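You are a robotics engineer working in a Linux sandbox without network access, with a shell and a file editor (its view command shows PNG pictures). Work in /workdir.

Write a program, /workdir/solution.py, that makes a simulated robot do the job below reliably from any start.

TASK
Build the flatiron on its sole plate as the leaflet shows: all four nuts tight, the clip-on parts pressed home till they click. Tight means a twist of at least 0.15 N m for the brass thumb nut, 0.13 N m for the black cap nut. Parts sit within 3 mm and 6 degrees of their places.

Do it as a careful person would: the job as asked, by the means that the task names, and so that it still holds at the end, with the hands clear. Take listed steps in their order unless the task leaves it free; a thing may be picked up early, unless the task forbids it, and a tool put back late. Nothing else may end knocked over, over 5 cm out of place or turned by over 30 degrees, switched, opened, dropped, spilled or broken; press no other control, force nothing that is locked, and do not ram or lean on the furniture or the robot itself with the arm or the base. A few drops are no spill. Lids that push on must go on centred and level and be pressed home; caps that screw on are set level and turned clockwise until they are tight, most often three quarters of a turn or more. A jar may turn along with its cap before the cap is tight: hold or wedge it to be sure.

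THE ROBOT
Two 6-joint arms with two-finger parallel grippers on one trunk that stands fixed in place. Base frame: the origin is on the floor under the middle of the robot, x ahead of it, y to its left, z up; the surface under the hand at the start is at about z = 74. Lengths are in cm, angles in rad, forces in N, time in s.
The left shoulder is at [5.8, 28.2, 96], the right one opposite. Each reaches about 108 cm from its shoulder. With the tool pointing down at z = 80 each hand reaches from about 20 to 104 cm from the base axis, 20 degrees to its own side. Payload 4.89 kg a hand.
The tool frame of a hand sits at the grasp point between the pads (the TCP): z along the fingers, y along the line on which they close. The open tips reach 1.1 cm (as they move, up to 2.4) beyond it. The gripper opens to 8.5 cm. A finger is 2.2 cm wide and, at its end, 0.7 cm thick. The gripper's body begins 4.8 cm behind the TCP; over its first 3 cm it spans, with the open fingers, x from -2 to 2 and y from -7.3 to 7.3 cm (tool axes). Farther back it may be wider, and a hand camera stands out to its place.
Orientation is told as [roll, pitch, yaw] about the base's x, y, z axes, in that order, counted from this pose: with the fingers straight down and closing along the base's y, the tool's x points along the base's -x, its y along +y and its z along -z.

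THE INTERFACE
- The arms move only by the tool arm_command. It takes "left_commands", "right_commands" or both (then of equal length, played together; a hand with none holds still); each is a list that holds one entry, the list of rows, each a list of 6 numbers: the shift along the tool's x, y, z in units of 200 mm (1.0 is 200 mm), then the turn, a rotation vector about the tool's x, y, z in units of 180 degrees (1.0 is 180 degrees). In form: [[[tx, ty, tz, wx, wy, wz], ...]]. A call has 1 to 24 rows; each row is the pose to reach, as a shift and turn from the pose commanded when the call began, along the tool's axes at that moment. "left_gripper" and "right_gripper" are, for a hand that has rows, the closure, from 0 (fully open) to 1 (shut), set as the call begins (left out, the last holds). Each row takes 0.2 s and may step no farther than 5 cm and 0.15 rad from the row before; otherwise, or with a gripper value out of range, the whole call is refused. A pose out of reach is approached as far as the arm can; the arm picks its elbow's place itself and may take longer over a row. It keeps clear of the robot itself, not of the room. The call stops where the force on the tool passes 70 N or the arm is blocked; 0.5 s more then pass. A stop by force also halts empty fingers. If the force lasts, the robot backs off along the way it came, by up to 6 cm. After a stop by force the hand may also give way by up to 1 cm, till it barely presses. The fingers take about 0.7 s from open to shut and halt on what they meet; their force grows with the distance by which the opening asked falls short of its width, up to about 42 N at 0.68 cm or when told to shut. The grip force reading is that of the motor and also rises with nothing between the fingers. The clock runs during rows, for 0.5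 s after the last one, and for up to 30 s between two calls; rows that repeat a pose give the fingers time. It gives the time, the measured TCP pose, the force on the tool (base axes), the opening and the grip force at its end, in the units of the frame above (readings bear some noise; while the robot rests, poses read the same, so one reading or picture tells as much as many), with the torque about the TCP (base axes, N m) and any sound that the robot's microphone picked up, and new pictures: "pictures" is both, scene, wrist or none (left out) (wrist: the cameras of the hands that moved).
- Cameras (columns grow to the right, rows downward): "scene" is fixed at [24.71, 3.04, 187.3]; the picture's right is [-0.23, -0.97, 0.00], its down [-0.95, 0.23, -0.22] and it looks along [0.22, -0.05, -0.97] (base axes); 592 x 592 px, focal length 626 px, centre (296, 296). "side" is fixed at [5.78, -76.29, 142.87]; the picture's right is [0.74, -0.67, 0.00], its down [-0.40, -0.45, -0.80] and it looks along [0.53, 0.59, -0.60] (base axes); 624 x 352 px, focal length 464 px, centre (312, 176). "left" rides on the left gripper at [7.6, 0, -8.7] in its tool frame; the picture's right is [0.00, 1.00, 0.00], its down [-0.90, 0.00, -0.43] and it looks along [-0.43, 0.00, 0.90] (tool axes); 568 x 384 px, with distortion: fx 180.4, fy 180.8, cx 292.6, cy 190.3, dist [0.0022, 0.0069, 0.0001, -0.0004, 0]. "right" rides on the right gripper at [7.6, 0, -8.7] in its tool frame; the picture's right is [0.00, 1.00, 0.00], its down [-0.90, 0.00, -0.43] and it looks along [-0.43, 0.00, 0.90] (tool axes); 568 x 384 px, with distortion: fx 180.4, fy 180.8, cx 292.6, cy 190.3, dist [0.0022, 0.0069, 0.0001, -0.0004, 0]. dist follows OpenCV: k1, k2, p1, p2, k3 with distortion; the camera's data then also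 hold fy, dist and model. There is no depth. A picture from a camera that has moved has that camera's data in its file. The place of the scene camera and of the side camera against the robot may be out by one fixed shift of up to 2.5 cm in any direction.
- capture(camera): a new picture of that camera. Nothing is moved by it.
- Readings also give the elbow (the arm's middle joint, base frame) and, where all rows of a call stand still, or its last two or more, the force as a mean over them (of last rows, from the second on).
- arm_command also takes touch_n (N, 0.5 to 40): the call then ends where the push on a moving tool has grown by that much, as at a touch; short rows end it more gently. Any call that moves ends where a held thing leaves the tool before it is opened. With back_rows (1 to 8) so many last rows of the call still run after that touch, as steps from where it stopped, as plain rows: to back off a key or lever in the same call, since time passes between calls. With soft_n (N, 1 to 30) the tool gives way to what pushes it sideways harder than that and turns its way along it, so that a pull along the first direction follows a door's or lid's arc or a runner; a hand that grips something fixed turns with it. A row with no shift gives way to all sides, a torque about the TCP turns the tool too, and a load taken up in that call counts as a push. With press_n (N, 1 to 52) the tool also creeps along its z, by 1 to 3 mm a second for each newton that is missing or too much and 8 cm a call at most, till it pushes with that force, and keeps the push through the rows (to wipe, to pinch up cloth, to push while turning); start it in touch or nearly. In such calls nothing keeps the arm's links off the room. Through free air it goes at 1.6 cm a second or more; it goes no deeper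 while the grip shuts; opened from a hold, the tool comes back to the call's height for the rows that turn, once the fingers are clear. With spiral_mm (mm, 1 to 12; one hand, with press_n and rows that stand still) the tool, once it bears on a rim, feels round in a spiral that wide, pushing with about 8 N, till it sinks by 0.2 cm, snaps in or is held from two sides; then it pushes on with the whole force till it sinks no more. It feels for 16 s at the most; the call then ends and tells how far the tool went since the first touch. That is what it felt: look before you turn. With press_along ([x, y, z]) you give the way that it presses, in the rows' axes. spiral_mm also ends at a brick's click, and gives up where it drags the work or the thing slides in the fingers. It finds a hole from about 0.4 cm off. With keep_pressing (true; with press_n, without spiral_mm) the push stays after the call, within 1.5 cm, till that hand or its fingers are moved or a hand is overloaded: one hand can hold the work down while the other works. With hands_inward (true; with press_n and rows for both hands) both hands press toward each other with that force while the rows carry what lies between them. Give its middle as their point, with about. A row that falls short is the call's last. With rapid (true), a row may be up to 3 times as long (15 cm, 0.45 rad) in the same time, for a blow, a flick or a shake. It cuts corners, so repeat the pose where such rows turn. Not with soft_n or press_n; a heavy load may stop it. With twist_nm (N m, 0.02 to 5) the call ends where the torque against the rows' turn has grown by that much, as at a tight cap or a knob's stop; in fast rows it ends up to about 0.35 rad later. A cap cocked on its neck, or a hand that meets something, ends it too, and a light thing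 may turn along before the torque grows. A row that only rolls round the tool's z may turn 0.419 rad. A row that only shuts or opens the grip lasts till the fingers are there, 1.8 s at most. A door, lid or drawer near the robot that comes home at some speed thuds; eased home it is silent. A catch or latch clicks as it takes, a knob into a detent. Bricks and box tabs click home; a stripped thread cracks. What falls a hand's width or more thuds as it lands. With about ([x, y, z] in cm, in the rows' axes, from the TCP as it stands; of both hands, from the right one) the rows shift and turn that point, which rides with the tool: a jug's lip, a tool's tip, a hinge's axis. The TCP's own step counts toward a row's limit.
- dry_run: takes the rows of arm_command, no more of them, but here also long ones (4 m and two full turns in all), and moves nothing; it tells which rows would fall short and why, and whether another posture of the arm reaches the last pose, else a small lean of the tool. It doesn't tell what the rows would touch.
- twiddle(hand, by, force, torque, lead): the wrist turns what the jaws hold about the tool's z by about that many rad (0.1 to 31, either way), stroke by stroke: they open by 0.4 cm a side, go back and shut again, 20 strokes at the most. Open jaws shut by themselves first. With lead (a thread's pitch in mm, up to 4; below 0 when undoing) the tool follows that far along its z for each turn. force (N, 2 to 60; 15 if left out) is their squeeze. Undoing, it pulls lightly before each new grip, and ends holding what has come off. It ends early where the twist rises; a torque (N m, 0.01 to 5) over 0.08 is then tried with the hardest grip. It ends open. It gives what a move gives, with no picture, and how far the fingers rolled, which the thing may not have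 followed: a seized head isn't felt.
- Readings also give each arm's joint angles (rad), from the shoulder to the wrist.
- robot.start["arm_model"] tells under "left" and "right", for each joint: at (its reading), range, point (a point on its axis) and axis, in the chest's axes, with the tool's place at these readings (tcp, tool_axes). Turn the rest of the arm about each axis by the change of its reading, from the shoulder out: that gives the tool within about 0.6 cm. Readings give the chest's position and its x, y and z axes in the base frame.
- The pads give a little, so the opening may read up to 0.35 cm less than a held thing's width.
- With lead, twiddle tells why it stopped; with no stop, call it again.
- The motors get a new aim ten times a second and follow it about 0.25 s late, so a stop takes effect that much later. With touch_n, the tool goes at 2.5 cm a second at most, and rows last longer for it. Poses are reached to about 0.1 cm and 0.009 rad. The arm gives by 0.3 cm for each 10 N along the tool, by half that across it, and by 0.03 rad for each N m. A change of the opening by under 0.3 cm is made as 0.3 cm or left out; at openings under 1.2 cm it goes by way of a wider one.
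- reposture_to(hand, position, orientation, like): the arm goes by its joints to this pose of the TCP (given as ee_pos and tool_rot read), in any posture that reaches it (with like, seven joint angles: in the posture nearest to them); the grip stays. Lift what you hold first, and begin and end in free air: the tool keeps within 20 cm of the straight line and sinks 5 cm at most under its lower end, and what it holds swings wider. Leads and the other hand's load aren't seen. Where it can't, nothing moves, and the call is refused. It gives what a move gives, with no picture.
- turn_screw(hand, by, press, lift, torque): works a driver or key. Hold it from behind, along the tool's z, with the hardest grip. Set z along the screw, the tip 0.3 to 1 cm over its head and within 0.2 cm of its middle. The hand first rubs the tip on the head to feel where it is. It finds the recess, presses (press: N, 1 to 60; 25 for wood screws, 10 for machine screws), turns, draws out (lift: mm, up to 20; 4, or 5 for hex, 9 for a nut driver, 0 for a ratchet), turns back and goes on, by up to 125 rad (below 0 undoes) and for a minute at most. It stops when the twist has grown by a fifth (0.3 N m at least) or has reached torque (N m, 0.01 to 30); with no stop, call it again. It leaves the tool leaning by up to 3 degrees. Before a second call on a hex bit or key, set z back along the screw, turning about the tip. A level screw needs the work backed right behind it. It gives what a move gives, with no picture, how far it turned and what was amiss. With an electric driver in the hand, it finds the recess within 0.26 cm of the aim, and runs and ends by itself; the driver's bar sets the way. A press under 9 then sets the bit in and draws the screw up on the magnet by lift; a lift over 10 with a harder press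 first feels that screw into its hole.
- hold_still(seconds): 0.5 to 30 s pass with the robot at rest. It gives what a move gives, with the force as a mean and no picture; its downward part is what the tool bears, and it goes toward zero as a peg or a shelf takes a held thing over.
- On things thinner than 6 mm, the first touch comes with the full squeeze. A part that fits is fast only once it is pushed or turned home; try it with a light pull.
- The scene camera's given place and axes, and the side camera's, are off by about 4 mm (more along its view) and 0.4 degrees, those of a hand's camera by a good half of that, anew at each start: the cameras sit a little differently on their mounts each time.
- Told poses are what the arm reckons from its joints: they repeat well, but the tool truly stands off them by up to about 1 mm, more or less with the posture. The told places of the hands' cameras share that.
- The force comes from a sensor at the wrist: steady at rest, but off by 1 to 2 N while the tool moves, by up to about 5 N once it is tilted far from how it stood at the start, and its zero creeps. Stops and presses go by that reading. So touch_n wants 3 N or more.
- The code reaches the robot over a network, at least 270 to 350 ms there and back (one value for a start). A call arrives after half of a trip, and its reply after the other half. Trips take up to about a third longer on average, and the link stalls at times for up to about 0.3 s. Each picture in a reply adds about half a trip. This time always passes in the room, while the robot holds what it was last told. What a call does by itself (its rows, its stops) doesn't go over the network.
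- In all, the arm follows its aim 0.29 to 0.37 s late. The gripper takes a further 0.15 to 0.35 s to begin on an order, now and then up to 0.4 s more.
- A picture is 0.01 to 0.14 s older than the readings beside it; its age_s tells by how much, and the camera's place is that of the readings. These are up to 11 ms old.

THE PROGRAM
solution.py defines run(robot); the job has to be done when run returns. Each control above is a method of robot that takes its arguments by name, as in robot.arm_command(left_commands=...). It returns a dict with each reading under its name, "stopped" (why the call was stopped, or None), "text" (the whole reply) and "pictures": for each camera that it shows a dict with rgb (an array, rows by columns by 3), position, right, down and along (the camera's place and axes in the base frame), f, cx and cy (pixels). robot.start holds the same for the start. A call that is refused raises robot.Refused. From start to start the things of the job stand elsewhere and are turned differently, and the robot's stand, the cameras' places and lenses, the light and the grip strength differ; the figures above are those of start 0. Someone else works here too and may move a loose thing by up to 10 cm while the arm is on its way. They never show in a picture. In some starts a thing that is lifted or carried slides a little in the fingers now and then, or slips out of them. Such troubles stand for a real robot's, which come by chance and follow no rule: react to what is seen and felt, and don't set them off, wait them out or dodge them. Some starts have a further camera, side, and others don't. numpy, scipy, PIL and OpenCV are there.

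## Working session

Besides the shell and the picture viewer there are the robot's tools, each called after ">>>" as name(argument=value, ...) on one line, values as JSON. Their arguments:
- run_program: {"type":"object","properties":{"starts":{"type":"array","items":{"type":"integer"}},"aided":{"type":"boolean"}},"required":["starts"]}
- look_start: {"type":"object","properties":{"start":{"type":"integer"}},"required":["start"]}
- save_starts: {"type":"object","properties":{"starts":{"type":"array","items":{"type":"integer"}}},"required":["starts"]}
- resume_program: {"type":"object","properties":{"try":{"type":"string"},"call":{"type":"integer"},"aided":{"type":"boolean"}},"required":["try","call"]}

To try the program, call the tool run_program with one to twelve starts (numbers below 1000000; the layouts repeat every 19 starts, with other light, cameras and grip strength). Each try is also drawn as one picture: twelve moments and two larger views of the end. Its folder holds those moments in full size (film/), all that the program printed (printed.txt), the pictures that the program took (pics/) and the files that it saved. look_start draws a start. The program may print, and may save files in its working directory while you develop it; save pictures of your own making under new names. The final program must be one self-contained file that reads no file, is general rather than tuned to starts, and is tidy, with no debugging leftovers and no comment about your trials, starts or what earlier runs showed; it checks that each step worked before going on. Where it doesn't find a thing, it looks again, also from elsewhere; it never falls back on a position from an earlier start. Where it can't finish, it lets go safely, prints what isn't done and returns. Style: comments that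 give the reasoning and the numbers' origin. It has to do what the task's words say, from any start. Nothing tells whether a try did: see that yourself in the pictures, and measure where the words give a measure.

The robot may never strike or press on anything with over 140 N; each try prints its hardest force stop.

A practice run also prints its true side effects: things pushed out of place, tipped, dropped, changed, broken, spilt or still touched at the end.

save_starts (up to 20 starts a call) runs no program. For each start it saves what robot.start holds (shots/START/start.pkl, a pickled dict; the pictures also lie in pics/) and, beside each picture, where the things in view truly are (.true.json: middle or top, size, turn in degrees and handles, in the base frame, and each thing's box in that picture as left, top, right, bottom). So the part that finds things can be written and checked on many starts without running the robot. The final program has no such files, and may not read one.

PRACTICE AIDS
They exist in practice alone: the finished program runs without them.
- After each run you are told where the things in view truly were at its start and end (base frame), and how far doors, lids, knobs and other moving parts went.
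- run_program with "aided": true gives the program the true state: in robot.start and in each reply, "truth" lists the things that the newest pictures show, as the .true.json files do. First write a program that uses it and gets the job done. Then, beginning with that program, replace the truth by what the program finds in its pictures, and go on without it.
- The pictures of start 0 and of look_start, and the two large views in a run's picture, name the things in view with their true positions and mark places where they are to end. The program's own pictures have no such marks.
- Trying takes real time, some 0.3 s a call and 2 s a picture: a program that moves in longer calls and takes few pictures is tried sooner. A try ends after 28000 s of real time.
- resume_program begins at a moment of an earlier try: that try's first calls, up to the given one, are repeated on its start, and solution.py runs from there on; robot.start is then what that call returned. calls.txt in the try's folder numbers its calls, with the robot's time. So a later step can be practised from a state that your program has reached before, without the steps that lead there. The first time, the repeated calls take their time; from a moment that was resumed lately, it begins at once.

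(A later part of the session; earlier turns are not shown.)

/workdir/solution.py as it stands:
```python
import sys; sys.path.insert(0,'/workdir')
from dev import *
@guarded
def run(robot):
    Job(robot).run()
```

```bash
cd /workdir; cat src/g_plan.py src/h_hands.py
```

```text
# ----------------------------------------------------------------------------
# Choosing how to hold a part and where to put it down
# ----------------------------------------------------------------------------

class Grasp:
    """The tool's pose in a part's frame. The tips reach by depth beyond the middle of the grip."""

    def __init__(self, grip, approach, side, depth, offset=0.0):
        self.grip, self.width = grip, grip.width
        across = side * grip.across
        self.T = pose(grip.middle, np.c_[np.cross(across, approach), across, approach])
        self.T = self.T @ pose((offset, 0, depth - tip(grip.width)))


class Hold:
    """The grasp that a hand has on what it holds."""

    def __init__(self, arm):
        self.width, self.T = round(arm.width, 1), inv(arm.held.T)


def fitting_grasps(kind):
    return [Grasp(grip, -EZ, side, grip.middle[2] - grip.tips)
            for grip in kind.grips if grip.tips is not None for side in (1, -1)]


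class Station:
    """The hand on a part that has the pose T: how wide the fingers can open there, and what speaks against it."""

    def __init__(self, arm, ground, T, grasp, backs=(0,), raised=0.0):
        self.T, self.grasp, self.tool = T, grasp, T @ grasp.T
        self.cost = np.inf
        poses = [shifted(self.tool @ pose(-back * EZ), raised * EZ) for back in backs]
        misses = sum((np.array(gap(self.tool, miss)) < (2.5, 0.5)).all() for miss in arm.misses)
        # Play between pad and part, and margin round the hand, from ample to tight.
        for cost, (play, margin) in enumerate(((0.7, 0.5), (0.55, 0.25), (0.35, 0.25), (0.3, 0))):
            self.opening = min(grasp.width + 2 * play, WIDEST)
            # The tips reach farthest once they are shut, and may then graze what the part lies on.
            checks = [(shifted(poses[0], 0.08 * EZ), grasp.width)] + [(P, self.opening) for P in poses]
            if all(ground.overlap(carry(P, gripper_cloud(width)), margin) < -0.04 for P, width in checks):
                self.joints = arm.chain.solve(self.tool)
                around = poses[-1], shifted(poses[-1], 10 * EZ)
                if self.joints is not None and all(arm.chain.solve(P, 0.06) is not None for P in around):
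                    self.cost = cost + 6 * misses + 0.2 * np.abs(self.joints - arm.chain.home)[4:].sum()
                return


def cheapest(options):
    best = min(options, key=lambda option: option.cost, default=None)
    return best if best and np.isfinite(best.cost) else None


def same_poses(thing):
    """The poses in which a part looks as it does; of one on its side, only those that keep its y level."""
    twins = thing.kind.twins if thing.T[2, 2] ** 2 > 0.5 else [np.eye(4), turned(z=PI)][:2 - thing.kind.spin % 2]
    return [thing.T @ twin for twin in twins]


def plan_pick(arm, ground, thing, grasp):
    """The hand comes in along its fingers, so that line has to be free as well."""
    return cheapest(Station(arm, ground, T, grasp, (0, 1.5, 3.5)) for T in same_poses(thing))


def plan_seat(arm, ground, kind, seat, grasp):
    """The fingers may end a little short: the part is let go 0.5 cm above its seat at the most."""
    return cheapest(Station(arm, ground, seat @ twin, grasp, raised=0.5) for twin in kind.twins)


class Plan:
    """Where an arm takes a part and where it brings it: to its seat, to a clear spot, or to the other hand,
    which then has a plan of its own."""

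    def __init__(self, arm, pick, place, cost=0.0, to_seat=False):
        self.arm, self.pick, self.place, self.to_seat = arm, pick, place, to_seat
        self.cost = cost + pick.cost + place.cost if pick and place else np.inf
        self.then = None


def plan_fit(arm, ground, thing, seat):
    """Takes a part that stands more or less upright straight to its seat."""
    if thing.T[2, 2] < 0.75:
        return None
    kind = thing.kind
    return cheapest(Plan(arm, plan_pick(arm, ground, thing, grasp), plan_seat(arm, ground, kind, seat, grasp),
                         0.0 if kind is DIAL else 1.5 * kind.grips.index(grasp.grip), to_seat=True)
                    for grasp in fitting_grasps(kind))


DEPTHS = (1.0, 0.7, 0.45, 0.25, 0.05, -0.15)


@functools.cache
def turning_grasps(kind, rest):
    """Grasps with which a part can be put down in its rest of that number, best first.

    The hand leans one way as it takes the part and the other way as it lets go. Each grasp comes with
    the part's pose above a floor at height 0. Where the fingers would meet the floor first, the part
    drops the last millimetres, or is let go leaning by less than half of what would topple it.
    """
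    rest = kind.rests[rest]
    up = rest[2, :3]
    found = []
    for grip in kind.grips:
        if abs(grip.across @ up) > 0.2:
            continue
        aside = np.cross(grip.across, up)
        for way, lean, short in itertools.product((1, -1), np.arange(0, 1.15, 0.09), (0, 0.12, 0.24, 0.36)):
            approach = -np.cos(lean) * up - way * np.sin(lean) * aside
            T = rest @ pose(turn=-way * short * grip.across)
            base = carry(rest, kind.shape.corners - kind.shape.centroid)
            foot = base[base[:, 2] < base[:, 2].min() + 0.05]
            if short > min(lean, 0.5 * np.arctan2(np.abs(foot @ (rest[:3, :3] @ aside)).max(), -foot[0, 2])):
                continue
            T = shifted(T, -carry(T, kind.shape.corners)[:, 2].min() * EZ)
            for side, depth, offset in itertools.product((1, -1), DEPTHS, np.arange(-3, 4) * 0.25):
                grasp = Grasp(grip, approach, side, depth, offset)
                drop = max(0.0, 0.12 - lowest_point(T @ grasp.T, grip.width))
                if drop < 0.35:
                    cost = 6 * short + 8 * drop + 3 * (1 - depth) ** 2 + 3 * (depth < 0) + 2 * offset ** 2 + 0.5 * lean
                    found.append((cost + 0.2 * norm(grip.middle - kind.shape.centroid), grasp, shifted(T, drop * EZ)))
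    return sorted(found, key=lambda option: option[0])


def lowest_point(tool, width):
    return min((shape.corners @ tool[2, :3]).min() for shape in (fingers(width), HAND)) + tool[2, 3]


def turning_picks(arm, ground, thing, rest):
    """The best few of the turning grasps that the part allows where it lies, each as a station and a pose."""
    kind, floor = thing.kind, ground.under(thing.cloud).min()
    found = []
    for cost, grasp, T in turning_grasps(kind, next(k for k, way in enumerate(kind.rests) if way is rest)):
        if found and cost > min(option[0] for option in found):
            break
        tools = (T @ grasp.T for T in same_poses(thing))
        if any(tool[2, 2] < -0.45 and lowest_point(tool, grasp.width) > floor + 0.12 for tool in tools):
            pick = plan_pick(arm, ground, thing, grasp)
            if pick:
                found.append((cost + 0.6 * pick.cost, pick, T))
    return [option[1:] for option in sorted(found, key=lambda option: option[0])[:4]]


def clear_spots(arm, ground, thing, T, grasp, joints, away=0.0):
    """Stations at clear spots on the board near the part, with room round them for either hand to work.

    With its fingers down, an arm works freely from 37 to 85 cm off its first axis.
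    """
    shape = thing.kind.shape
    spots = carry(ground.board, np.mgrid[-13:14:2, -39:40:2, 0:1].reshape(3, -1).T)
    spots = spots[(ground.under(spots, 3.0) < BOARD_TOP + 0.02) & (norm(spots - thing.centre, axis=1) > away)]
    for side in (1, -1):
        spots = spots[np.abs(norm(spots[:, :2] - arm.chain.points[0, :2] * (1, side), axis=1) - 61) < 24]
    # A leaning hand needs room, so spots away from the iron and the leaflet come first.
    crowding = np.maximum(ground.under(spots, 9.0) - SOLE_TOP - 3, 0)
    costs = norm(spots - thing.centre, axis=1) + 0.5 * norm(spots - ground.board[:3, 3], axis=1) + 2 * crowding
    options = []
    for spot in spots[np.argsort(costs)]:
        for yaw in np.arange(8) * PI / 4:
            there = pose(spot, (0, 0, yaw)) @ shifted(T, -carry(T, shape.centroid) * (1, 1, 0))
            points = carry(there, shape.cloud)
            if ground.under(points, 1.5).max() < BOARD_TOP + 0.02 and ground.under(points).min() > BOARD_TOP - 0.02:
                place = Station(arm, ground, there, grasp)
                if np.isfinite(place.cost):
                    place.cost += 0.15 * np.abs(place.joints - joints).sum() + 0.02 * norm(spot - thing.centre)
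                    options.append(place)
        if len(options) > 30:
            break
    return sorted(options, key=lambda place: place.cost)


def plan_turn(arm, ground, thing, rest, away, usable):
    """Takes a part and puts it down on the board in the given way, where it will be usable."""
    kind = thing.kind
    plans = (Plan(arm, pick, place) for pick, T in turning_picks(arm, ground, thing, rest)
             for place in clear_spots(arm, ground, thing, T, pick.grasp, pick.joints, away))
    return next((plan for plan in itertools.islice(plans, 30)
                 if usable(Thing(kind, ground.settle(kind.shape, levelled(kind, plan.place.T), tips=())))), None)


def plan_clear(arm, ground, thing, away, usable=bool):
    """Takes a part to a clear spot, lying in the way that needs the least turning."""
    kind = thing.kind
    for rest in sorted(kind.rests, key=lambda rest: -max((thing.T @ twin)[2, :3] @ rest[2, :3] for twin in kind.twins)):
        plan = rest is not UPSIDE_DOWN and plan_turn(arm, ground, thing, rest, away, usable)
        if plan:
            return plan
    return None


def plan_hand_over(giver, taker, ground, thing, seat):
    """The handle lies on its side and is too long to be turned between the fingers. So one hand takes it by one
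    end of its grip and leans it halfway over, and the other takes it from its top."""
    side = np.sign(thing.T[2, 1])
    top, flank = unit(np.array([0, -giver.sign, 1.0])), side * unit(np.array([0, giver.sign, 1.0]))
    grasps = [(Grasp(grip, -side * EY, way, depth), depth)
              for grip, way, depth in itertools.product(HANDLE.grips[2:], (1, -1), (0.9, 0.5))]
    for ahead, height in itertools.product((-3, 3), (92, 98)):
        meeting = pose((ground.board[0, 3] + ahead, 0, height), np.c_[np.cross(flank, top), flank, top]) @ pose(-5 * EZ)
        given = cheapest(Plan(giver, plan_pick(giver, ground, thing, grasp), Station(giver, ground, meeting, grasp),
                              -2 * depth) for grasp, depth in grasps)
        taken = given and cheapest(
            Plan(taker, Station(taker, ground, meeting, grasp, (0, 10)), plan_seat(taker, ground, HANDLE, seat, grasp),
                 to_seat=True)
            for grasp in fitting_grasps(HANDLE) if norm(grasp.grip.middle - given.pick.grasp.grip.middle) > 4.2)
        if taken:
            given.then = taken
            return given
    return None


def plan_unload(arm, ground):
    """A spot for what the hand holds, in the way to lie that leans the hand least.

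    The thin plates go back on their rails, as they are hard to take from a flat top.
    """
    kind, grasp = arm.held.kind, Hold(arm)
    if kind in (HEATER, INSULATOR):
        rails = [ground.board @ pose((x, 29.8, 0.93), (0, 0, -PI / 2)) for x in range(-10, 11, 2)]
        station = cheapest(Station(arm, ground, T, grasp) for T in rails
                           if ground.overlap(carry(T, kind.shape.cloud), 1.5) < 0.05)
        if station:
            return station
    lying = max((rest @ twin for rest in kind.rests for twin in kind.twins), key=lambda T: -(T @ grasp.T)[2, 2])
    lowest = min(carry(lying, kind.shape.corners)[:, 2].min(), lowest_point(lying @ grasp.T, grasp.width) - 0.12)
    thing = Thing(kind, arm.tool @ arm.held.T)
    return cheapest(clear_spots(arm, ground, thing, shifted(lying, -lowest * EZ), grasp, arm.chain.home))


def plan_next(arms, ground, thing, seat):
    """The best thing to do with a part: to fit it as it lies, to stand it up where it can then be taken, or to
    bring it to a clear spot from where one of those will work."""
    def first(plans):
        return next(filter(None, plans), None)

    def fitting(thing):
        return first(plan_fit(arm, ground, thing, seat) for arm in arms)

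    def standing(thing):
        if thing.kind is HANDLE:
            return first(plan_hand_over(*pair, ground, thing, seat) for pair in (arms, arms[::-1]))
        # An upright part that can't be fitted is in a bad place.
        return first(plan_turn(arm, ground, thing, UPRIGHT, 5 * (thing.T[2, 2] > 0.75), fitting) for arm in arms)

    def clearing(usable):
        return first(plan_clear(arm, ground, thing, 3, usable) for arm in arms)

    return (fitting(thing) or standing(thing) or clearing(lambda there: fitting(there) or standing(there))
            or clearing(bool))


# ----------------------------------------------------------------------------
# Taking parts, turning them over and putting them down
# ----------------------------------------------------------------------------

def pick(bench, thing, plan):
    arm, station, kind, grasp = plan.arm, plan.pick, thing.kind, plan.pick.grasp
    bench.take_turn(arm)
    arm.open(station.opening)
    arm.travel(station.tool @ pose(-3.5 * EZ), bench.ground())
    # The part may have been moved while the arm was on its way.
    view = arm.look()
    seen = fit(kind, thing.T, [view], LEVEL, (4, 2))
    score = agreement(kind, seen, [view])
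    keep(f'hover_{kind.name}', [view], Thing(kind, seen, score), thing.T)  #DEV
    log('hover', kind.name, score, (seen - thing.T)[:3, 3])  #DEV
    if score < 0.3 * thing.score or gap(seen, thing.T)[0] > 0.4:
        raise Trouble(f'the {kind.name} has moved')
    arm.misses.append(station.tool)
    if arm.touch(station.tool) and gap(arm.tool, station.tool)[0] > 0.25:
        raise Trouble(f'the fingers met something beside the {kind.name}')
    if not arm.close_on(grasp.width):
        raise Trouble(f'the fingers missed the {kind.name}')
    arm.misses.pop()
    # The pads centre the part and line it up; only along them does it keep the place that was seen.
    miss = carry(inv(arm.tool) @ station.T, grasp.grip.middle) - carry(inv(grasp.T), grasp.grip.middle)
    arm.held = Thing(kind, shifted(inv(grasp.T), miss * (1, 0, 1)), thing.score)
    bench.loose.remove(thing)
    arm.lift(4)


def check_held(arm):
    """Parts may slide in the fingers, downward and about the line of the grip; the picture tells how far."""
    held, view = arm.held, arm.look(past_load=False)
    kind, T, axes = held.kind, arm.tool @ held.T, arm.tool[:3, :3]
    pads = carry(arm.tool, (0, 0, tip(arm.width) - 0.5))
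    slack = (0.02, 0.15, 0.02, 0.3, 0.03, 0.3) if kind.large else (0.01, 0.03, 0.01, 0.04, 0.02, 0.3)
    options = []
    for pitch, drop in itertools.product((0, 0.1, -0.1, 0.2, -0.2, 0.35, -0.35), (0, 0.3)):
        start = shifted(nudged(T, pads, axes, np.array([0, pitch, 0, 0, 0, 0])), -drop * EZ)
        seen = fit(kind, start, [view], slack, (4, 3, 2), axes)
        distance, angle = gap(T, seen)
        score = agreement(kind, seen, [view])
        options.append((score - 0.1 * distance - (0.1 if kind.large else 0.5) * angle, score, seen))
    _, score, seen = max(options, key=lambda option: option[0])
    keep(f'held_{kind.name}', [view], Thing(kind, seen, score), T)  #DEV
    log('held', kind.name, agreement(kind, T, [view]), score, 'shift', carry(inv(arm.tool) @ seen, carry(inv(T), pads)) - carry(inv(arm.tool), pads), 'turn', rotvec(inv(arm.tool) @ seen @ inv(held.T)))  #DEV
    if score < 0.15:
        raise Trouble(f'the {kind.name} sits askew in the fingers')
    held.T = inv(arm.tool) @ seen


def put_down(bench, arm, station):
    held = arm.held
    goal = station.T @ inv(held.T)
    if arm.chain.solve(shifted(goal, 2 * EZ), 0.06) is None:
        goal = station.tool
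    arm.travel(shifted(goal, 2 * EZ), bench.ground())
    arm.touch(shifted(goal, -0.05 * EZ), 0.15)
    bench.loose.append(Thing(held.kind, goal @ held.T, held.score))
    arm.let_go(station.opening)


def relocate(bench, thing, plan):
    pick(bench, thing, plan)
    check_held(plan.arm)
    put_down(bench, plan.arm, plan.place)


def set_aside(bench, thing):
    """Moves a part that is in another one's way; tells whether there was a way to."""
    for arm in bench.arms_for(thing.centre):
        bench.inspect(arm, thing)
        plan = plan_clear(arm, bench.ground(thing), thing, away=10)
        if plan:
            relocate(bench, thing, plan)
            return True
    return False


def hand_over(bench, thing, given):
    taken = given.then
    giver, taker, meeting = given.arm, taken.arm, given.place.T
    pick(bench, thing, given)
    ground = bench.ground()
    check_held(giver)
    giver.travel(meeting @ inv(giver.held.T), ground)
    check_held(giver)
    giver.settle(meeting @ inv(giver.held.T))
    taker.open(taken.pick.opening + 1)
    taker.travel(taken.pick.tool @ pose(-10 * EZ), ground)
    taker.move(taken.pick.tool @ pose(-4 * EZ))
    # The two arms' own reckonings differ by a few mm, so the second hand goes by what it sees.
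    view = taker.look().behind([(fingers(round(giver.width, 1)), giver.tool)])
    seen = fit(thing.kind, giver.tool @ giver.held.T, [view], (0.02,) * 3 + (0.2,) * 3, (5, 3, 2))
    keep('meeting', [view], Thing(thing.kind, seen, agreement(thing.kind, seen, [view])), meeting)  #DEV
    log('meeting', agreement(thing.kind, seen, [view]), (seen - meeting)[:3, 3], rotvec(inv(meeting) @ seen))  #DEV
    if agreement(thing.kind, seen, [view]) < 0.2:
        raise Trouble(f'the {thing.kind.name} is not where the hands were to meet')
    if taker.touch(seen @ taken.pick.grasp.T) or not taker.close_on(taken.pick.grasp.width):
        raise Trouble(f'the second hand missed the {thing.kind.name}')
    giver.held, taker.held = None, Thing(thing.kind, inv(taken.pick.grasp.T), thing.score)
    giver.open(given.pick.opening + 0.6)
    giver.move(giver.aim @ pose(-12 * EZ), 2.0)
    bench.park(giver)


def tidy_up(bench):
    """Gets both hands clear and empty. What a hand holds is put down on the board, wherever that is now."""
    for arm in sorted(bench.arms, key=lambda arm: arm.held is not None):
        arm.rest()
        if arm.held:
            arm.lift(5)
        elif not arm.parked:
            arm.open(arm.width + 0.6)
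            arm.move(arm.aim @ pose(-4 * EZ), 1.0)
            bench.park(arm)
    for arm in bench.arms:
        if arm.held:
            bench.find_board()
            bench.take_turn(arm)
            station = plan_unload(arm, bench.ground())
            if station is None:
                raise Trouble(f'there is no room to put the {arm.held.kind.name} down')
            put_down(bench, arm, station)
            bench.park(arm)
```

```bash
cd /workdir; cat src/i_task.py; cat dev.py; cat build.py
```

```text
# ----------------------------------------------------------------------------
# The leaflet's steps
# ----------------------------------------------------------------------------

class Step:
    """A part and its seat on the iron.

    parent:  the part that shows best where the seat is, and is therefore measured first
    engaged: the part has found its way in once it is no higher than this above its seat
    clips:   whether it has to be pressed home
    twist:   the torque at which a nut counts as tight
    """

    def __init__(self, kind, seat, parent, engaged, clips=False, twist=0.0):
        self.kind, self.seat, self.parent, self.engaged = kind, pose(seat), parent, engaged
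        self.clips, self.twist = clips, twist
        self.done = False
        self.brought = False  # whether the part has been over its seat, so that it may have stayed there


def leaflet_steps():
    """The seats' heights are the sums of the parts' thicknesses. A clip begins to bear 0.3 to 0.4 cm above its
    seat and a nut meets its thread at 0.5 cm, whereas a part that has missed stands at 0.6 cm or more."""
    return [
        Step(HEATER, (0, 0, 0), SOLE, 0.7),
        Step(INSULATOR, (0, 0, 0.4), SOLE, 0.7),
        Step(PRESSURE_PLATE, (0, 0, 0.8), SOLE, 0.4),
        Step(BRASS_NUT, (STUD, 0, 1.4), SOLE, 0.7, twist=0.15),
        Step(BRASS_NUT, (-STUD, 0, 1.4), SOLE, 0.7, twist=0.15),
        Step(TERMINAL, (-6.6, 0, 1.4), SOLE, 0.35, clips=True),
        Step(FUSE, (-2.0, -2.15, 1.84), SOLE, 0.6, clips=True),
        Step(THERMOSTAT, (0, 0, 1.4), SOLE, 0.35, clips=True),
        Step(COVER, (0, 0, 0), SOLE, 0.3),
        Step(DECK, (0, 0, 3.5), COVER, 0.3),
        Step(CAP_NUT, (STUD, 0, 4.2), DECK, 0.7, twist=0.13),
        Step(CAP_NUT, (-STUD, 0, 4.2), DECK, 0.7, twist=0.13),
        Step(DIAL, (0, 0, 4.2), DECK, 0.55, clips=True),
        Step(HANDLE, (0, 0, 4.2), DECK, 0.45, clips=True),
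        Step(LAMP, (6.52, 0, 9.67), HANDLE, 0.55, clips=True),
        Step(HEEL_REST, (-8.57, 0, 4.95), HANDLE, 0.7, clips=True),
        Step(CORD_GUARD, (-6.63, 0, 9.67), HANDLE, 0.55, clips=True),
    ]


class Job:
    ATTEMPTS = 6

    def __init__(self, robot):
        self.bench = Bench(robot)
        self.steps = leaflet_steps()

    def parent(self, step):
        return next(thing for thing in self.bench.built if thing.kind is step.parent)

    def seat(self, step):
        parent_seat = next((other.seat for other in self.steps if other.kind is step.parent), np.eye(4))
        return self.parent(step).T @ inv(parent_seat) @ step.seat

    def fetch(self, step):
        """Brings the step's part into a hand in a way that it can be fitted; gives that hand's plan."""
        for _ in range(6):
            things = [thing for thing in self.bench.loose if thing.kind is step.kind]
            if not things:
                raise Trouble(f'the {step.kind.name} is not to be seen')
            plan = self.take(step, max(things, key=lambda thing: thing.score + 0.3 * thing.T[2, 2]))
            if plan:
                return plan
        raise Trouble(f'the {step.kind.name} does not stay upright')

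    def take(self, step, thing):
        """Takes the part and gives the plan for fitting it, or else frees it or turns it over and gives None."""
        bench = self.bench
        arms = bench.arms_for(thing.centre)
        bench.inspect(arms[0], thing)
        if any(set_aside(bench, other) for other in bench.loose if other.lies_on(thing)):
            return None
        plan = plan_next(arms, bench.ground(thing), thing, self.seat(step))
        if plan and plan.arm is not arms[0]:
            # The arms' own reckonings differ by a few mm, so each goes by its own camera.
            bench.inspect(plan.arm, thing)
            plan = plan_next(arms[::-1], bench.ground(thing), thing, self.seat(step))
        if not plan:
            neighbours = sorted((other for other in bench.loose if other is not thing), key=thing.distance)
            if not any(set_aside(bench, other) for other in neighbours if thing.distance(other) < 5):
                raise Trouble(f'there is no way to take the {step.kind.name}')
            return None
        log('plan', plan.arm.side, 'fit' if plan.to_seat else 'hand over' if plan.then else 'relocate', plan.pick.cost, plan.place.cost, 'lean', [round(float(np.arccos(min(1, -s.tool[2, 2]))), 2) for s in (plan.pick, plan.place)])  #DEV
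        if plan.to_seat:
            pick(bench, thing, plan)
            return plan
        (hand_over if plan.then else relocate)(bench, thing, plan)
        return plan.then

    def line_up(self, step, plan):
        """Holds the part just above its seat, which is measured with the hand turned as it will work there."""
        bench, arm, parent = self.bench, plan.arm, self.parent(step)
        check_held(arm)
        views = bench.views_of(arm, parent, pose(turn=plan.place.tool[:3, :3]))
        seen = bench.measure(parent, views)
        keep(f'parent_{parent.kind.name}', views, seen, parent.T)  #DEV
        log('parent', parent.kind.name, seen.score, seen.T[:3, 3], (seen.T - parent.T)[:3, 3], heading(seen.T[:, 0]))  #DEV
        # The handle's rounded edges show less clearly than those of the plates.
        if seen.score < (0.3 if parent.kind is HANDLE else 0.42):
            raise Trouble(f'the {parent.kind.name} is not where it was')
        parent.T = seen.T
        seat = min((self.seat(step) @ twin for twin in step.kind.twins), key=lambda T: gap(T, plan.place.T)[1])
        ground = bench.ground()
        lift = max(ground.overlap(carry(seat, step.kind.shape.cloud), 0.25), 0.6) + 0.8
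        step.brought = True
        arm.travel(shifted(seat @ inv(arm.held.T), (lift + 0.5) * EZ), ground)
        check_held(arm)
        arm.settle(shifted(seat @ inv(arm.held.T), lift * EZ))
        return seat

    def lower(self, step, arm, seat):
        """Lowers the part until it touches. If it is still too high, a light push helps it past a chamfer or into
        a funnel, and failing that the hand feels round for the hole."""
        def height():
            return (arm.tool @ arm.held.T - seat)[2, 3]

        arm.touch(shifted(arm.aim, (-0.15 - height()) * EZ), 0.15)
        log('lowered', (arm.tool @ arm.held.T - seat)[:3, 3])  #DEV
        for search in ({}, {'spiral_mm': 3}, {'spiral_mm': 3}, {'spiral_mm': 5}):
            if height() > step.engaged:
                arm.press(11, **search)
                if step.kind.large:
                    check_held(arm)
                log('spiralled' if search else 'pushed', (arm.tool @ arm.held.T - seat)[:3, 3], arm.force)  #DEV
        if height() > step.engaged:
            raise Trouble(f'the {step.kind.name} does not go in')

    def insert(self, step, plan):
        """Gets the part into its seat. While the hand still has it, a miss needs only a new look at the iron."""
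        for attempts_left in (2, 1, 0):
            try:
                seat = self.line_up(step, plan)
                checkpoint(self, 'lined', plan, seat)  #DEV
                self.lower(step, plan.arm, seat)
                return seat
            except Trouble as trouble:
                if not (attempts_left and plan.arm.held):
                    raise
                print(f'{trouble}; lining up again')
                log('TROUBLE in hand', trouble)  #DEV
                plan.arm.rest()
                plan.arm.lift(6)
                self.bench.find_board()
                self.bench.take_turn(plan.arm)

    @staticmethod
    def press_home(arm):
        """Clips take 5 to 45 N; 52 N is the most that the robot presses with."""
        for force in (22, 52, 52):
            if not arm.clicked:
                arm.press(force)
                log('pressed', force, arm.tool[:3, 3], arm.clicked)  #DEV

    def push_home(self, step, arm, seat):
        """Presses on the part's top with the shut fingers, for a part that sinks deeper than they can follow."""
        top = carry(seat, step.kind.shape.corners)[:, 2].max()
        tool = shifted(levelled_hand(arm.aim), (*seat[:2, 3], top + tip(0)))
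        arm.open(0)
        arm.travel(shifted(tool, 1.5 * EZ), self.bench.ground())
        arm.touch(shifted(tool, -0.3 * EZ), 0.15)
        log('top', arm.tool[:3, 3] - tool[:3, 3])  #DEV
        self.press_home(arm)
        arm.lift(4)

    @staticmethod
    def nut_tool(arm, nut, seat):
        """Where the hand turns a nut: the finger tips stay 0.7 cm above its seat, clear of the pockets."""
        return shifted(levelled_hand(arm.aim), (*nut.centre[:2], seat[2, 3] + 0.7 + tip(nut.kind.grips[0].width)))

    @staticmethod
    def tighten(step, arm, tool):
        """Turns a nut down: some six turns at a pitch of 0.8 mm. Tells whether it became tight.

        Half as much torque again as is needed covers the sensor's error, and it has to be met twice running.
        """
        stops = 0
        for _ in range(9):
            arm.settle(tool)
            arm.call('twiddle', hand=arm.side, by=12.0, lead=0.8, torque=1.5 * step.twist)
            stops = stops + 1 if 'torque asked' in (arm.reply['stopped'] or '') else 0
            if stops == 2:
                return True
        return False

    def look_at_seat(self, step, arm, seat):
        """The part as it shows on or above its seat, and how far it stands out; None if it does not show there.

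        The edges of the parts below it lie close by, so it counts as seated unless another pose is clearly better.
        """
        kind = step.kind
        views = self.bench.views_of(arm, Thing(kind, seat), levelled_hand(arm.aim))

        def fitted(height, slack):
            T = fit(kind, shifted(seat, height * EZ), views, slack, (5, 3, 2))
            return Thing(kind, T, agreement(kind, T, views))

        seated = fitted(0, LEVEL)
        other = max((fitted(height, FREE) for height in (0, 0.6, 1.3, 2.1, 3, 4, 5)), key=lambda thing: thing.score)
        seen = other if other.score > max(seated.score + 0.12, 0.3) else seated
        off = carry(inv(seat), seen.centre) - kind.shape.middle
        axis = 0 if kind is FUSE else 2
        tilt = norm(np.cross(seen.T[:3, axis], seat[:3, axis]))
        keep(f'placed_{kind.name}', views, seen, seat)  #DEV
        log('PLACED', kind.name, seated.score, other.score, off, tilt, 'other', carry(inv(seat), other.centre) - kind.shape.middle)  #DEV
        if seen.score < 0.2 or norm(off[:2]) > 3:
            return None, np.inf
        return seen, max(off[2] + 0.5 * tilt * kind.shape.radius, norm(off[:2]) - 0.3)

    def complete(self, step, seat):
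        self.bench.built.append(Thing(step.kind, seat))
        step.done = True
        checkpoint(self, 'placed')  #DEV

    def do(self, step):
        plan = self.fetch(step)
        arm, tight = plan.arm, True
        arm.clicked = False
        seat = self.insert(step, plan)
        if step.clips and step.kind is not FUSE:
            self.press_home(arm)
        if step.twist:
            # The fingers open first, so that the nut levels itself on its thread.
            nut, arm.held = Thing(step.kind, arm.tool @ arm.held.T), None
            arm.open(arm.width + 0.8)
            tight = self.tighten(step, arm, self.nut_tool(arm, nut, seat))
        arm.let_go(plan.place.opening)
        if step.clips and not arm.clicked:
            self.push_home(step, arm, seat)
        # A click is proof enough; anything else is looked at.
        if not (step.clips and arm.clicked) and not (tight and self.look_at_seat(step, arm, seat)[1] < 0.3):
            raise Trouble(f'the {step.kind.name} is not home')
        self.complete(step, seat)

    def take_up_again(self, step):
        """Finishes a part that has stayed in its seat. One that only lies on the iron counts as loose again."""
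        bench, seat = self.bench, self.seat(step)
        arm = bench.arms_for(seat[:3, 3])[0]
        elsewhere = [thing for thing in bench.loose if thing.kind is step.kind and norm(thing.centre - seat[:3, 3]) > 4]
        if sum(thing.score > 0.5 for thing in elsewhere) == sum(s.kind is step.kind and not s.done for s in self.steps):
            return
        bench.take_turn(arm)
        seen, height = self.look_at_seat(step, arm, seat)
        if seen is None:
            return
        bench.loose = [thing for thing in bench.loose if thing.kind is not step.kind or thing in elsewhere]
        if height > step.engaged:
            bench.loose.append(seen)
            return
        arm.clicked, tight = False, True
        if step.clips:
            self.push_home(step, arm, seat)
        if step.twist:
            tool = self.nut_tool(arm, seen, seat)
            arm.open(step.kind.grips[0].width + 1)
            arm.travel(shifted(tool, 3.5 * EZ), bench.ground())
            tight = not arm.touch(tool) and self.tighten(step, arm, tool)
            arm.let_go(arm.width)
        if not arm.clicked and not (tight and self.look_at_seat(step, arm, seat)[1] < 0.3):
            raise Trouble(f'the {step.kind.name} is not home')
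        self.complete(step, seat)

    def start_over(self, step):
        """Finds out afresh where everything is."""
        tidy_up(self.bench)
        self.bench.survey([other.kind for other in self.steps if not other.done])
        if step.brought:
            self.take_up_again(step)
            step.brought = False

    def run(self):
        for step in (step for step in self.steps if not step.done):
            for attempt in range(self.ATTEMPTS):
                try:
                    if attempt or not self.bench.surveys:
                        self.start_over(step)
                        checkpoint(self, 'surveyed')  #DEV
                    if not step.done:
                        self.do(step)
                    break
                except Trouble as trouble:
                    print(f'{trouble}; starting over with the {step.kind.name}')
                    log('TROUBLE', trouble)  #DEV
            if not step.done:
                break
        self.finish()

    def finish(self):
        for _ in range(3):
            try:
                tidy_up(self.bench)
                break
            except Trouble as trouble:
                print(trouble)
        undone = [step.kind.name for step in self.steps if not step.done]
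        print('not fitted: ' + ', '.join(undone) if undone else 'the flatiron is built')
"""dev: load src/*.py into one namespace, with logging helpers"""
import os; os.environ['OMP_NUM_THREADS']=os.environ['OPENBLAS_NUM_THREADS']='1'
import glob,pickle,sys,time,json,copyreg,traceback
for _f in sorted(glob.glob('/workdir/src/*.py')):
    exec(compile(open(_f).read(),_f,'exec'),globals())
cv2.setNumThreads(1)
np.set_printoptions(precision=3,suppress=True,linewidth=200)
KINDS={k.name:k for k in list(globals().values()) if isinstance(k,Kind)}
def _kind(n): return KINDS[n]
copyreg.pickle(Kind,lambda k:(_kind,(k.name,)))
class Proxy:
    """counts calls, logs them to log.txt"""
    now=None
    def __init__(s,robot): s._r=robot; s.n=0; s.t=0; s.start=robot.start; s.Refused=robot.Refused; Proxy.now=s; s.last=robot.start; s.f=open('log.txt','a',buffering=1)
    def __getattr__(s,name):
        def f(**k):
            r=getattr(s._r,name)(**k); s.n+=1; s.t=r.get('t',s.t); s.last=r
            opts={a:b for a,b in k.items() if not a.endswith('commands') and a not in('rapid','pictures')}
            extra=[l for l in r['text'].split('\n') if not l.startswith(('left_','right_','chest','t:')) and 'joints allow' not in l and 'picture' not in l.lower() and l.strip()]
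            if opts or extra or name!='arm_command':
                h='left' if 'left_commands' in k or k.get('hand')=='left' else 'right'
                s.f.write(f"      [{s.n} {s.t:.0f}s] {name} {opts} -> {r.get(h+'_ee_pos')} w={r.get(h+'_gripper_width')} F={r.get(h+'_wrist_force')} M={r.get(h+'_torque')} {' | '.join(extra)}\n")
            return r
        return f
def log(*a):
    p=Proxy.now; t=' '.join(f'{x:.3f}' if isinstance(x,float) else str(x) for x in a)
    if p: p.f.write(f'[{p.n} {p.t:.0f}s] {t}\n')
    else: print(t)
def _pack(v): return dict(rgb=cv2.imencode('.png',v.rgb.astype(np.uint8))[1],f=v.focal[0],fy=v.focal[1],cx=v.centre[0]+.5,cy=v.centre[1]+.5,dist=v.lens,camera=v.camera,tool=v.tool,w=round(2*v.screens[0][0].pieces[0][:,1].min(),1))
def _unpack(p):
    v=View(dict(p,rgb=cv2.imdecode(p['rgb'],1)),p['camera'],[(fingers(p['w']),p['tool'])]); v.tool=p['tool']; return v
def keep(tag,views,*rest):
    if Proxy.now: pickle.dump(([_pack(v) for v in views],rest),open(f'k{Proxy.now.n:04}_{tag}.pkl'.replace(' ','_'),'wb'))
def kept(f):
    v,rest=pickle.load(open(f,'rb')); return ([_unpack(p) for p in v],*rest)
def overlay(K,T,v,n=300,half=None,gam=.7,dots=True,more=()):
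    S=K.shape; c=v.project(carry(T,S.middle))
    h=half or max(12,np.abs(v.project(carry(T,S.corners))-c).max()*1.25); h=min(h,250); s=n/2/h
    A=np.array([[s,0,n/2-s*c[0]],[0,s,n/2-s*c[1]]]); im=cv2.warpAffine(v.rgb[...,::-1].copy(),A,(n,n),flags=cv2.INTER_CUBIC); im=(255*(np.clip(im,0,255)/255.)**gam).astype(np.uint8)
    if dots:
      for (k,t),col in zip([(K,T),*more],[(255,255,0)]+[(255,0,255)]*9):
        for q in v.project(Edges(k,t,[v],2).points)@A[:,:2].T+A[:,2]: cv2.circle(im,(int(q[0]*16),int(q[1]*16)),12,col,-1,cv2.LINE_AA,4)
    return im
def sheet(ims,cols,out='/workdir/v/a.png'):
    ims=list(ims)+[ims[0]*0]*(-len(ims)%cols); cv2.imwrite(out,np.vstack([np.hstack(ims[i:i+cols]) for i in range(0,len(ims),cols)]))
def guarded(f):
    def run(robot):
        try: f(Proxy(robot))
        except Exception: log('CRASH',traceback.format_exc()); print('crash')
    return run
def checkpoint(job,tag,*rest):
    p=Proxy.now; arms=job.bench.arms; saved=[(a.robot,a.reply) for a in arms]
    for a in arms: a.robot=None; a.reply={k:v for k,v in a.reply.items() if k not in('pictures','truth')}
    pickle.dump((job,*rest),open(f'c{p.n:04}_{tag}.pkl'.replace(' ','_'),'wb'))
    for a,(r,q) in zip(arms,saved): a.robot=r; a.reply=q
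def restore(robot,run,n):
    job,*rest=pickle.load(open(glob.glob(f'/workdir/runs/{run}/c{n:04}_*.pkl')[0],'rb')); robot.n=n
    for a in job.bench.arms:
        a.robot=robot
        a.chain.highest[2:4]=np.minimum(a.chain.highest[2:4],(2.76,4.65)); a.clicked=False; a.parking=pose((40,66*a.sign,106))@DOWN; a.held_width=a.width
    for old,new in zip(job.steps,leaflet_steps()): keepers={k:v for k,v in old.__dict__.items() if k in('done','brought')}; old.__dict__.update(new.__dict__); old.__dict__.update(keepers)
    return (job,*rest)
def _grip(n,i): return KINDS[n].grips[i]
copyreg.pickle(Grip,lambda g:next((_grip,(k.name,k.grips.index(g))) for k in KINDS.values() if g in k.grips))
import glob,sys,shutil,os
if sys.argv[1:2]==['dev']:
    body=sys.argv[2] if len(sys.argv)>2 else 'Job(robot).run()'
    open('/workdir/solution.py','w').write("import sys; sys.path.insert(0,'/workdir')\nfrom dev import *\n@guarded\ndef run(robot):\n    "+body.replace('; ','\n    ')+"\n")
else:
    t=open('/workdir/head.txt').read()+''.join(l for f in sorted(glob.glob('/workdir/src/*.py')) for l in open(f) if '#DEV' not in l)
    t+='\n\ndef run(robot):\n    Job(robot).run()\n'
    out=sys.argv[1] if sys.argv[1:] else '/workdir/solution.py'
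    open(out,'w').write(t); compile(t,out,'exec')
    print(len(t.split('\n')),'lines; long:',[i+1 for i,l in enumerate(t.split('\n')) if len(l)>120])
```

```bash
cd /workdir; cat mock.py mk.sh why.py lg.sh; python why.py 6 lamp 2>&1 | tail -30; python build.py /tmp/final.py
```

```text
"""kinematic mock: python mock.py k... (k<19 real layout; k>=19: layout k%19 with 5 random parts thrown elsewhere)"""
import dev
from dev import *
from data import KN; KN={**KN,**KINDS}
CL=pickle.load(open('cl.pkl','rb')); START=pickle.load(open('shots/0/start.pkl','rb'))
def layout(k,rng):
    L=k%19; items=[c for c in CL if c[0]==L and c[2] is not None]
    tr=json.load(open(glob.glob(f'shots/{L}/**/*scene.true.json',recursive=True)[0])); tr=tr if isinstance(tr,list) else tr['things']
    f=[x for x in tr if x['name']=='thermal fuse'][0]['centre']; B=pose((f[0]+10.5,f[1]-2.95,BOARD_TOP))
    if k>=38: B=shifted(B,(rng.uniform(-2,5),rng.uniform(-6,6),0))
    by=B[:3,3]-(f[0]+10.5,f[1]-2.95,BOARD_TOP)
    th=[Thing(KN[c[1]],shifted(spun(KN[c[1]],c[2]),by),.9) for c in items]
    fixed=[Thing(SOLE,B@SOLE_ON_BOARD),Thing(STUDS,B@SOLE_ON_BOARD),Thing(LEAFLET,shifted(B,(22,4,-.9)))]
    def throw(kind,rest,others):
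        for _ in range(999):
            T=shifted(B,(rng.uniform(-19,18),rng.uniform(-35,35),0))@turned(z=rng.uniform(-PI,PI))@rest@pose(-kind.shape.middle)
            t=Thing(kind,Ground(B).settle(kind.shape,T),.9)
            if min(t.distance(o) for o in others+fixed)>.4 and Ground(B,others+fixed).under(t.cloud,.3).max()<76: return t
    for kind in dict.fromkeys(s.kind for s in leaflet_steps()):
        while sum(t.kind is kind for t in th)<sum(s.kind is kind for s in leaflet_steps()): th.append(throw(kind,kind.rests[0],th))
    for t in th:
        if t.kind in(FUSE,HEATER,INSULATOR,DECK):
            c=[x for x in tr if KN[x['name']] is t.kind][0]['centre']; t.T=pose(by+c,(0,0,-PI/2))@pose(-t.kind.shape.middle); continue
        if t.kind is DIAL and t.T[2,2]<0: t.T=about_middle(DIAL,t.T,UPSIDE_DOWN)
        lv=levelled(t.kind,t.T)
        if gap(lv,t.T)[1]<.07: t.T=lv
        if t.cloud[:,2].min()<75.3 and not(t.kind is HANDLE and t.T[2,2]>.9): t.T=shifted(t.T,Ground(B).overlap(carry(t.T,t.kind.shape.points))*EZ*(1 if gap(lv,t.T)[1]<.07 else .5))
    if k>=19:
        for i in rng.choice(len(th),5,replace=False):
            kind=th[i].kind; th[i]=throw(kind,kind.rests[rng.integers(len(kind.rests))],th[:i]+th[i+1:])
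    return B,fixed[2],th
class Fake:
    class Refused(Exception): pass
    def __init__(s):
        s.start=START; s.r={k:v for k,v in START.items()}; s.t=0; s.n=0; s.ch={h:Chain(START['arm_model'][h],START['chest position']) for h in('left','right')}
        s.T={h:pose(START[h+'_ee_pos'])@DOWN for h in s.ch}; s.bad=[]
    def arm_command(s,**k):
        h='left' if 'left_commands' in k else 'right'; rows=k[h+'_commands'][0]; assert 1<=len(rows)<=24,len(rows)
        T0=P=s.T[h]; m=3 if k.get('rapid') else 1
        for i,r in enumerate(rows):
            T=T0@pose(np.array(r[:3])*20,np.array(r[3:])*PI); d,a=gap(P,T); P=T
            if d>5*m or a>.15*m: raise s.Refused(f'row {d} {a}')
            if (i%3==0 or d>2) and d>.01 and not reach(s.ch[h],T): s.bad.append((h,T[:3,3].round(1),s.where()))
        s.T[h]=T; s.t+=.2*len(rows)+1.1; s.n+=1
        s.r.update({h+'_ee_pos':T[:3,3],h+'_tool_rot':Rotation.from_matrix((T@DOWN)[:3,:3]).as_euler('xyz'),'stopped':None,'heard':'snap' if 'press_n' in k else None})
        if h+'_gripper' in k: s.r[h+'_gripper_width']=8.5*(1-k[h+'_gripper'])
        q=s.ch[h].solve(T,-.1)
        if q is not None: s.r[h+'_joint angles']=np.insert(q,2,0)
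        return dict(s.r)
    def where(s): return '/'.join(f.name for f in traceback.extract_stack() if f.filename.endswith(('f_bench.py','h_hands.py','i_task.py')) and f.name not in('run','do','fetch'))
    def twiddle(s,**k): s.t+=90; return dict(s.r,stopped='torque asked')
def reach(ch,goal):
    j=ch.home.copy()
    for _ in range(40):
        T,axes,points=ch.forward(j); miss=np.r_[goal[:3,3]-T[:3,3],30*np.cross(T[:3,2],goal[:3,2])]
        if norm(miss)<.05: return ((j>ch.lowest)&(j<ch.highest))[:5].all()
        J=np.c_[np.cross(axes,T[:3,3]-points),30*(axes-np.outer(axes@T[:3,2],T[:3,2]))].T[:,:5]; st=np.linalg.solve(J.T@J+np.eye(5),J.T@miss); j[:5]+=st/max(1,np.abs(st).max()/.4)
    return False
class V:
    def __init__(s,*a): s.screens=[]
    def behind(s,x): return s
def go(k,verbose=False):
    rng=np.random.default_rng(k); B,L,th=layout(k,rng); r=Fake(); out=[]
    dev.View=V; dev.fit=lambda kind,T,*a,**kw:T; dev.agreement=lambda *a:.9; dev.Charts=lambda kind,*a:kind; dev.identify=lambda c,p,kn,g:Thing(c,g,.9)
    dev.find_board=lambda v:B; dev.find_leaflet=lambda *a:L.T; dev.calibrate=lambda *a:None; dev.keep=dev.checkpoint=lambda *a:None
    def find_all(kinds,*a): return list(th) if j.bench.surveys<2 else list(j.bench.loose)
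    dev.find_all=find_all
    def lg(*a):
        if a[0]=='plan': out.append(f"{cur[0]}:{a[1][0]}-{a[2][:3]}"+(f"({a[3]:.1f})" if a[3]>2 else ''))
        elif a[0].startswith('TROUBLE'): out.append(f'!!{a[1]}')
    dev.log=lg; dev.print=lambda *a:None
    def close_on(arm,w): r.r[arm.side+'_gripper_width']=arm.width=arm.held_width=w; return True
    Arm.close_on=close_on
    def put(bench,arm,st):
        PUT(bench,arm,st); t=bench.loose[-1]; t.T=Ground(B).settle(t.kind.shape,levelled(t.kind,t.T),tips=())
    dev.put_down=put; cur=['']
    def take(self,step,thing): cur[0]=thing.kind.name[:4]; return TAKE(self,step,thing)
    Job.take=take
    def aside(bench,thing): ok=ASIDE(bench,thing); out.append(f'aside[{thing.kind.name} {ok}]'); return ok
    dev.set_aside=aside
    j=Job(r); j.ATTEMPTS=2; t0=time.time(); j.run()
    short=[o for o in out if not o.endswith('-fit')]
    print(k,'OK' if all(s.done for s in j.steps) else 'FAILED',f'{r.t:.0f}s cpu {time.time()-t0:.0f}',' '.join(out if verbose else short),flush=True)
    for w in dict.fromkeys(b[2] for b in r.bad): print('   short:',w,[b[:2] for b in r.bad if b[2]==w][:2],flush=True)
    return j
PUT=dev.put_down; TAKE=Job.take; ASIDE=dev.set_aside
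if __name__=='__main__':
    for k in sys.argv[1:]:
        try: go(int(k))
        except Exception: print(k,"CRASH",traceback.format_exc()[-700:]); break
#!/bin/bash
# mk.sh list: run the mock on two cores
a=(); b=(); i=0; for k in "$@"; do if ((i++%2)); then b+=($k); else a+=($k); fi; done
timeout 570 python mock.py "${a[@]}" > /tmp/m1.txt 2>&1 & timeout 570 python mock.py "${b[@]}" > /tmp/m2.txt 2>&1; wait; cat /tmp/m1.txt /tmp/m2.txt | sed -E 's/array//g' | cut -c1-${W:-300}
from mock import *
def why(arm,g,T,grasp,backs=(0,),raised=0):
    tool=T@grasp.T; P=shifted(tool,raised*EZ); w=min(grasp.width+.6,8.5); c=carry(P,gripper_cloud(w)); d=g.under(c)-c[:,2]
    c2=carry(shifted(P,.08*EZ),gripper_cloud(grasp.width)); d2=g.under(c2)-c2[:,2]
    return f"open {d.max():.2f}@{carry(inv(P),c[d.argmax()]).round(1)} shut {d2.max():.2f}@{carry(inv(P),c2[d2.argmax()]).round(1)} ik {arm.chain.solve(tool) is not None},{arm.chain.solve(shifted(P,10*EZ),.06) is not None}"
k=int(sys.argv[1]); kind=KINDS[sys.argv[2]]
class Stop(Exception): pass
C=dev.plan_next; cnt=[int(sys.argv[3]) if sys.argv[3:] else 0]
def choose(arms,g,thing,seat):
    if thing.kind is kind:
        cnt[0]-=1
        if cnt[0]<0:
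            print(thing.centre,thing.T[2,:3],thing.cloud[:,2].min())
            for arm in arms:
                for gr in fitting_grasps(kind)[:4]:
                    print(arm.side,'pick',plan_pick(arm,g,thing,gr) is not None,why(arm,g,thing.T,gr),'| seat',plan_seat(arm,g,kind,seat,gr) is not None,why(arm,g,seat,gr,raised=.5))
            raise Stop
    return C(arms,g,thing,seat)
dev.plan_next=choose
try: go(k)
except Stop: pass
#!/bin/bash
# lg.sh RUN [from-line]: compact log
cat runs/$1*/log.txt | grep -v "_gripper': " | sed -E "s/stopped in row ([0-9]+) \([a-z]+ hand\): the force on the tool changed by as much as was asked[^|]*/TOUCH row \1/; s/'press_along': \[[^]]*\]//; s/arm_command //; s/'hand': '[a-z]+', //; s/^ +/  /" | tail -n +${2:-1} | cut -c1-${W:-330}
[84.344 18.85  74.583] [0.96  0.    0.281] 73.75781640541811
left pick False open 20.66@[  5.7  -5.7 -36. ] shut 20.58@[  5.6  -5.7 -36. ] ik False,False | seat True open -0.75@[-0.9 -1.   2.4] shut -0.82@[-0.9 -0.7  2.4] ik True,True
left pick False open 20.66@[ -5.7   5.7 -36. ] shut 20.58@[ -5.6   5.7 -36. ] ik False,False | seat True open -0.75@[-1.1 -1.1  2.4] shut -0.82@[-1.1 -1.2  2.4] ik True,True
right pick False open 20.66@[  5.7  -5.7 -36. ] shut 20.58@[  5.6  -5.7 -36. ] ik False,False | seat True open -0.75@[-0.9 -1.   2.4] shut -0.82@[-0.9 -0.7  2.4] ik True,True
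right pick False open 20.66@[ -5.7   5.7 -36. ] shut 20.58@[ -5.6   5.7 -36. ] ik False,False | seat True open -0.75@[-1.1 -1.1  2.4] shut -0.82@[-1.1 -1.2  2.4] ik True,True
2080 lines; long: []
```

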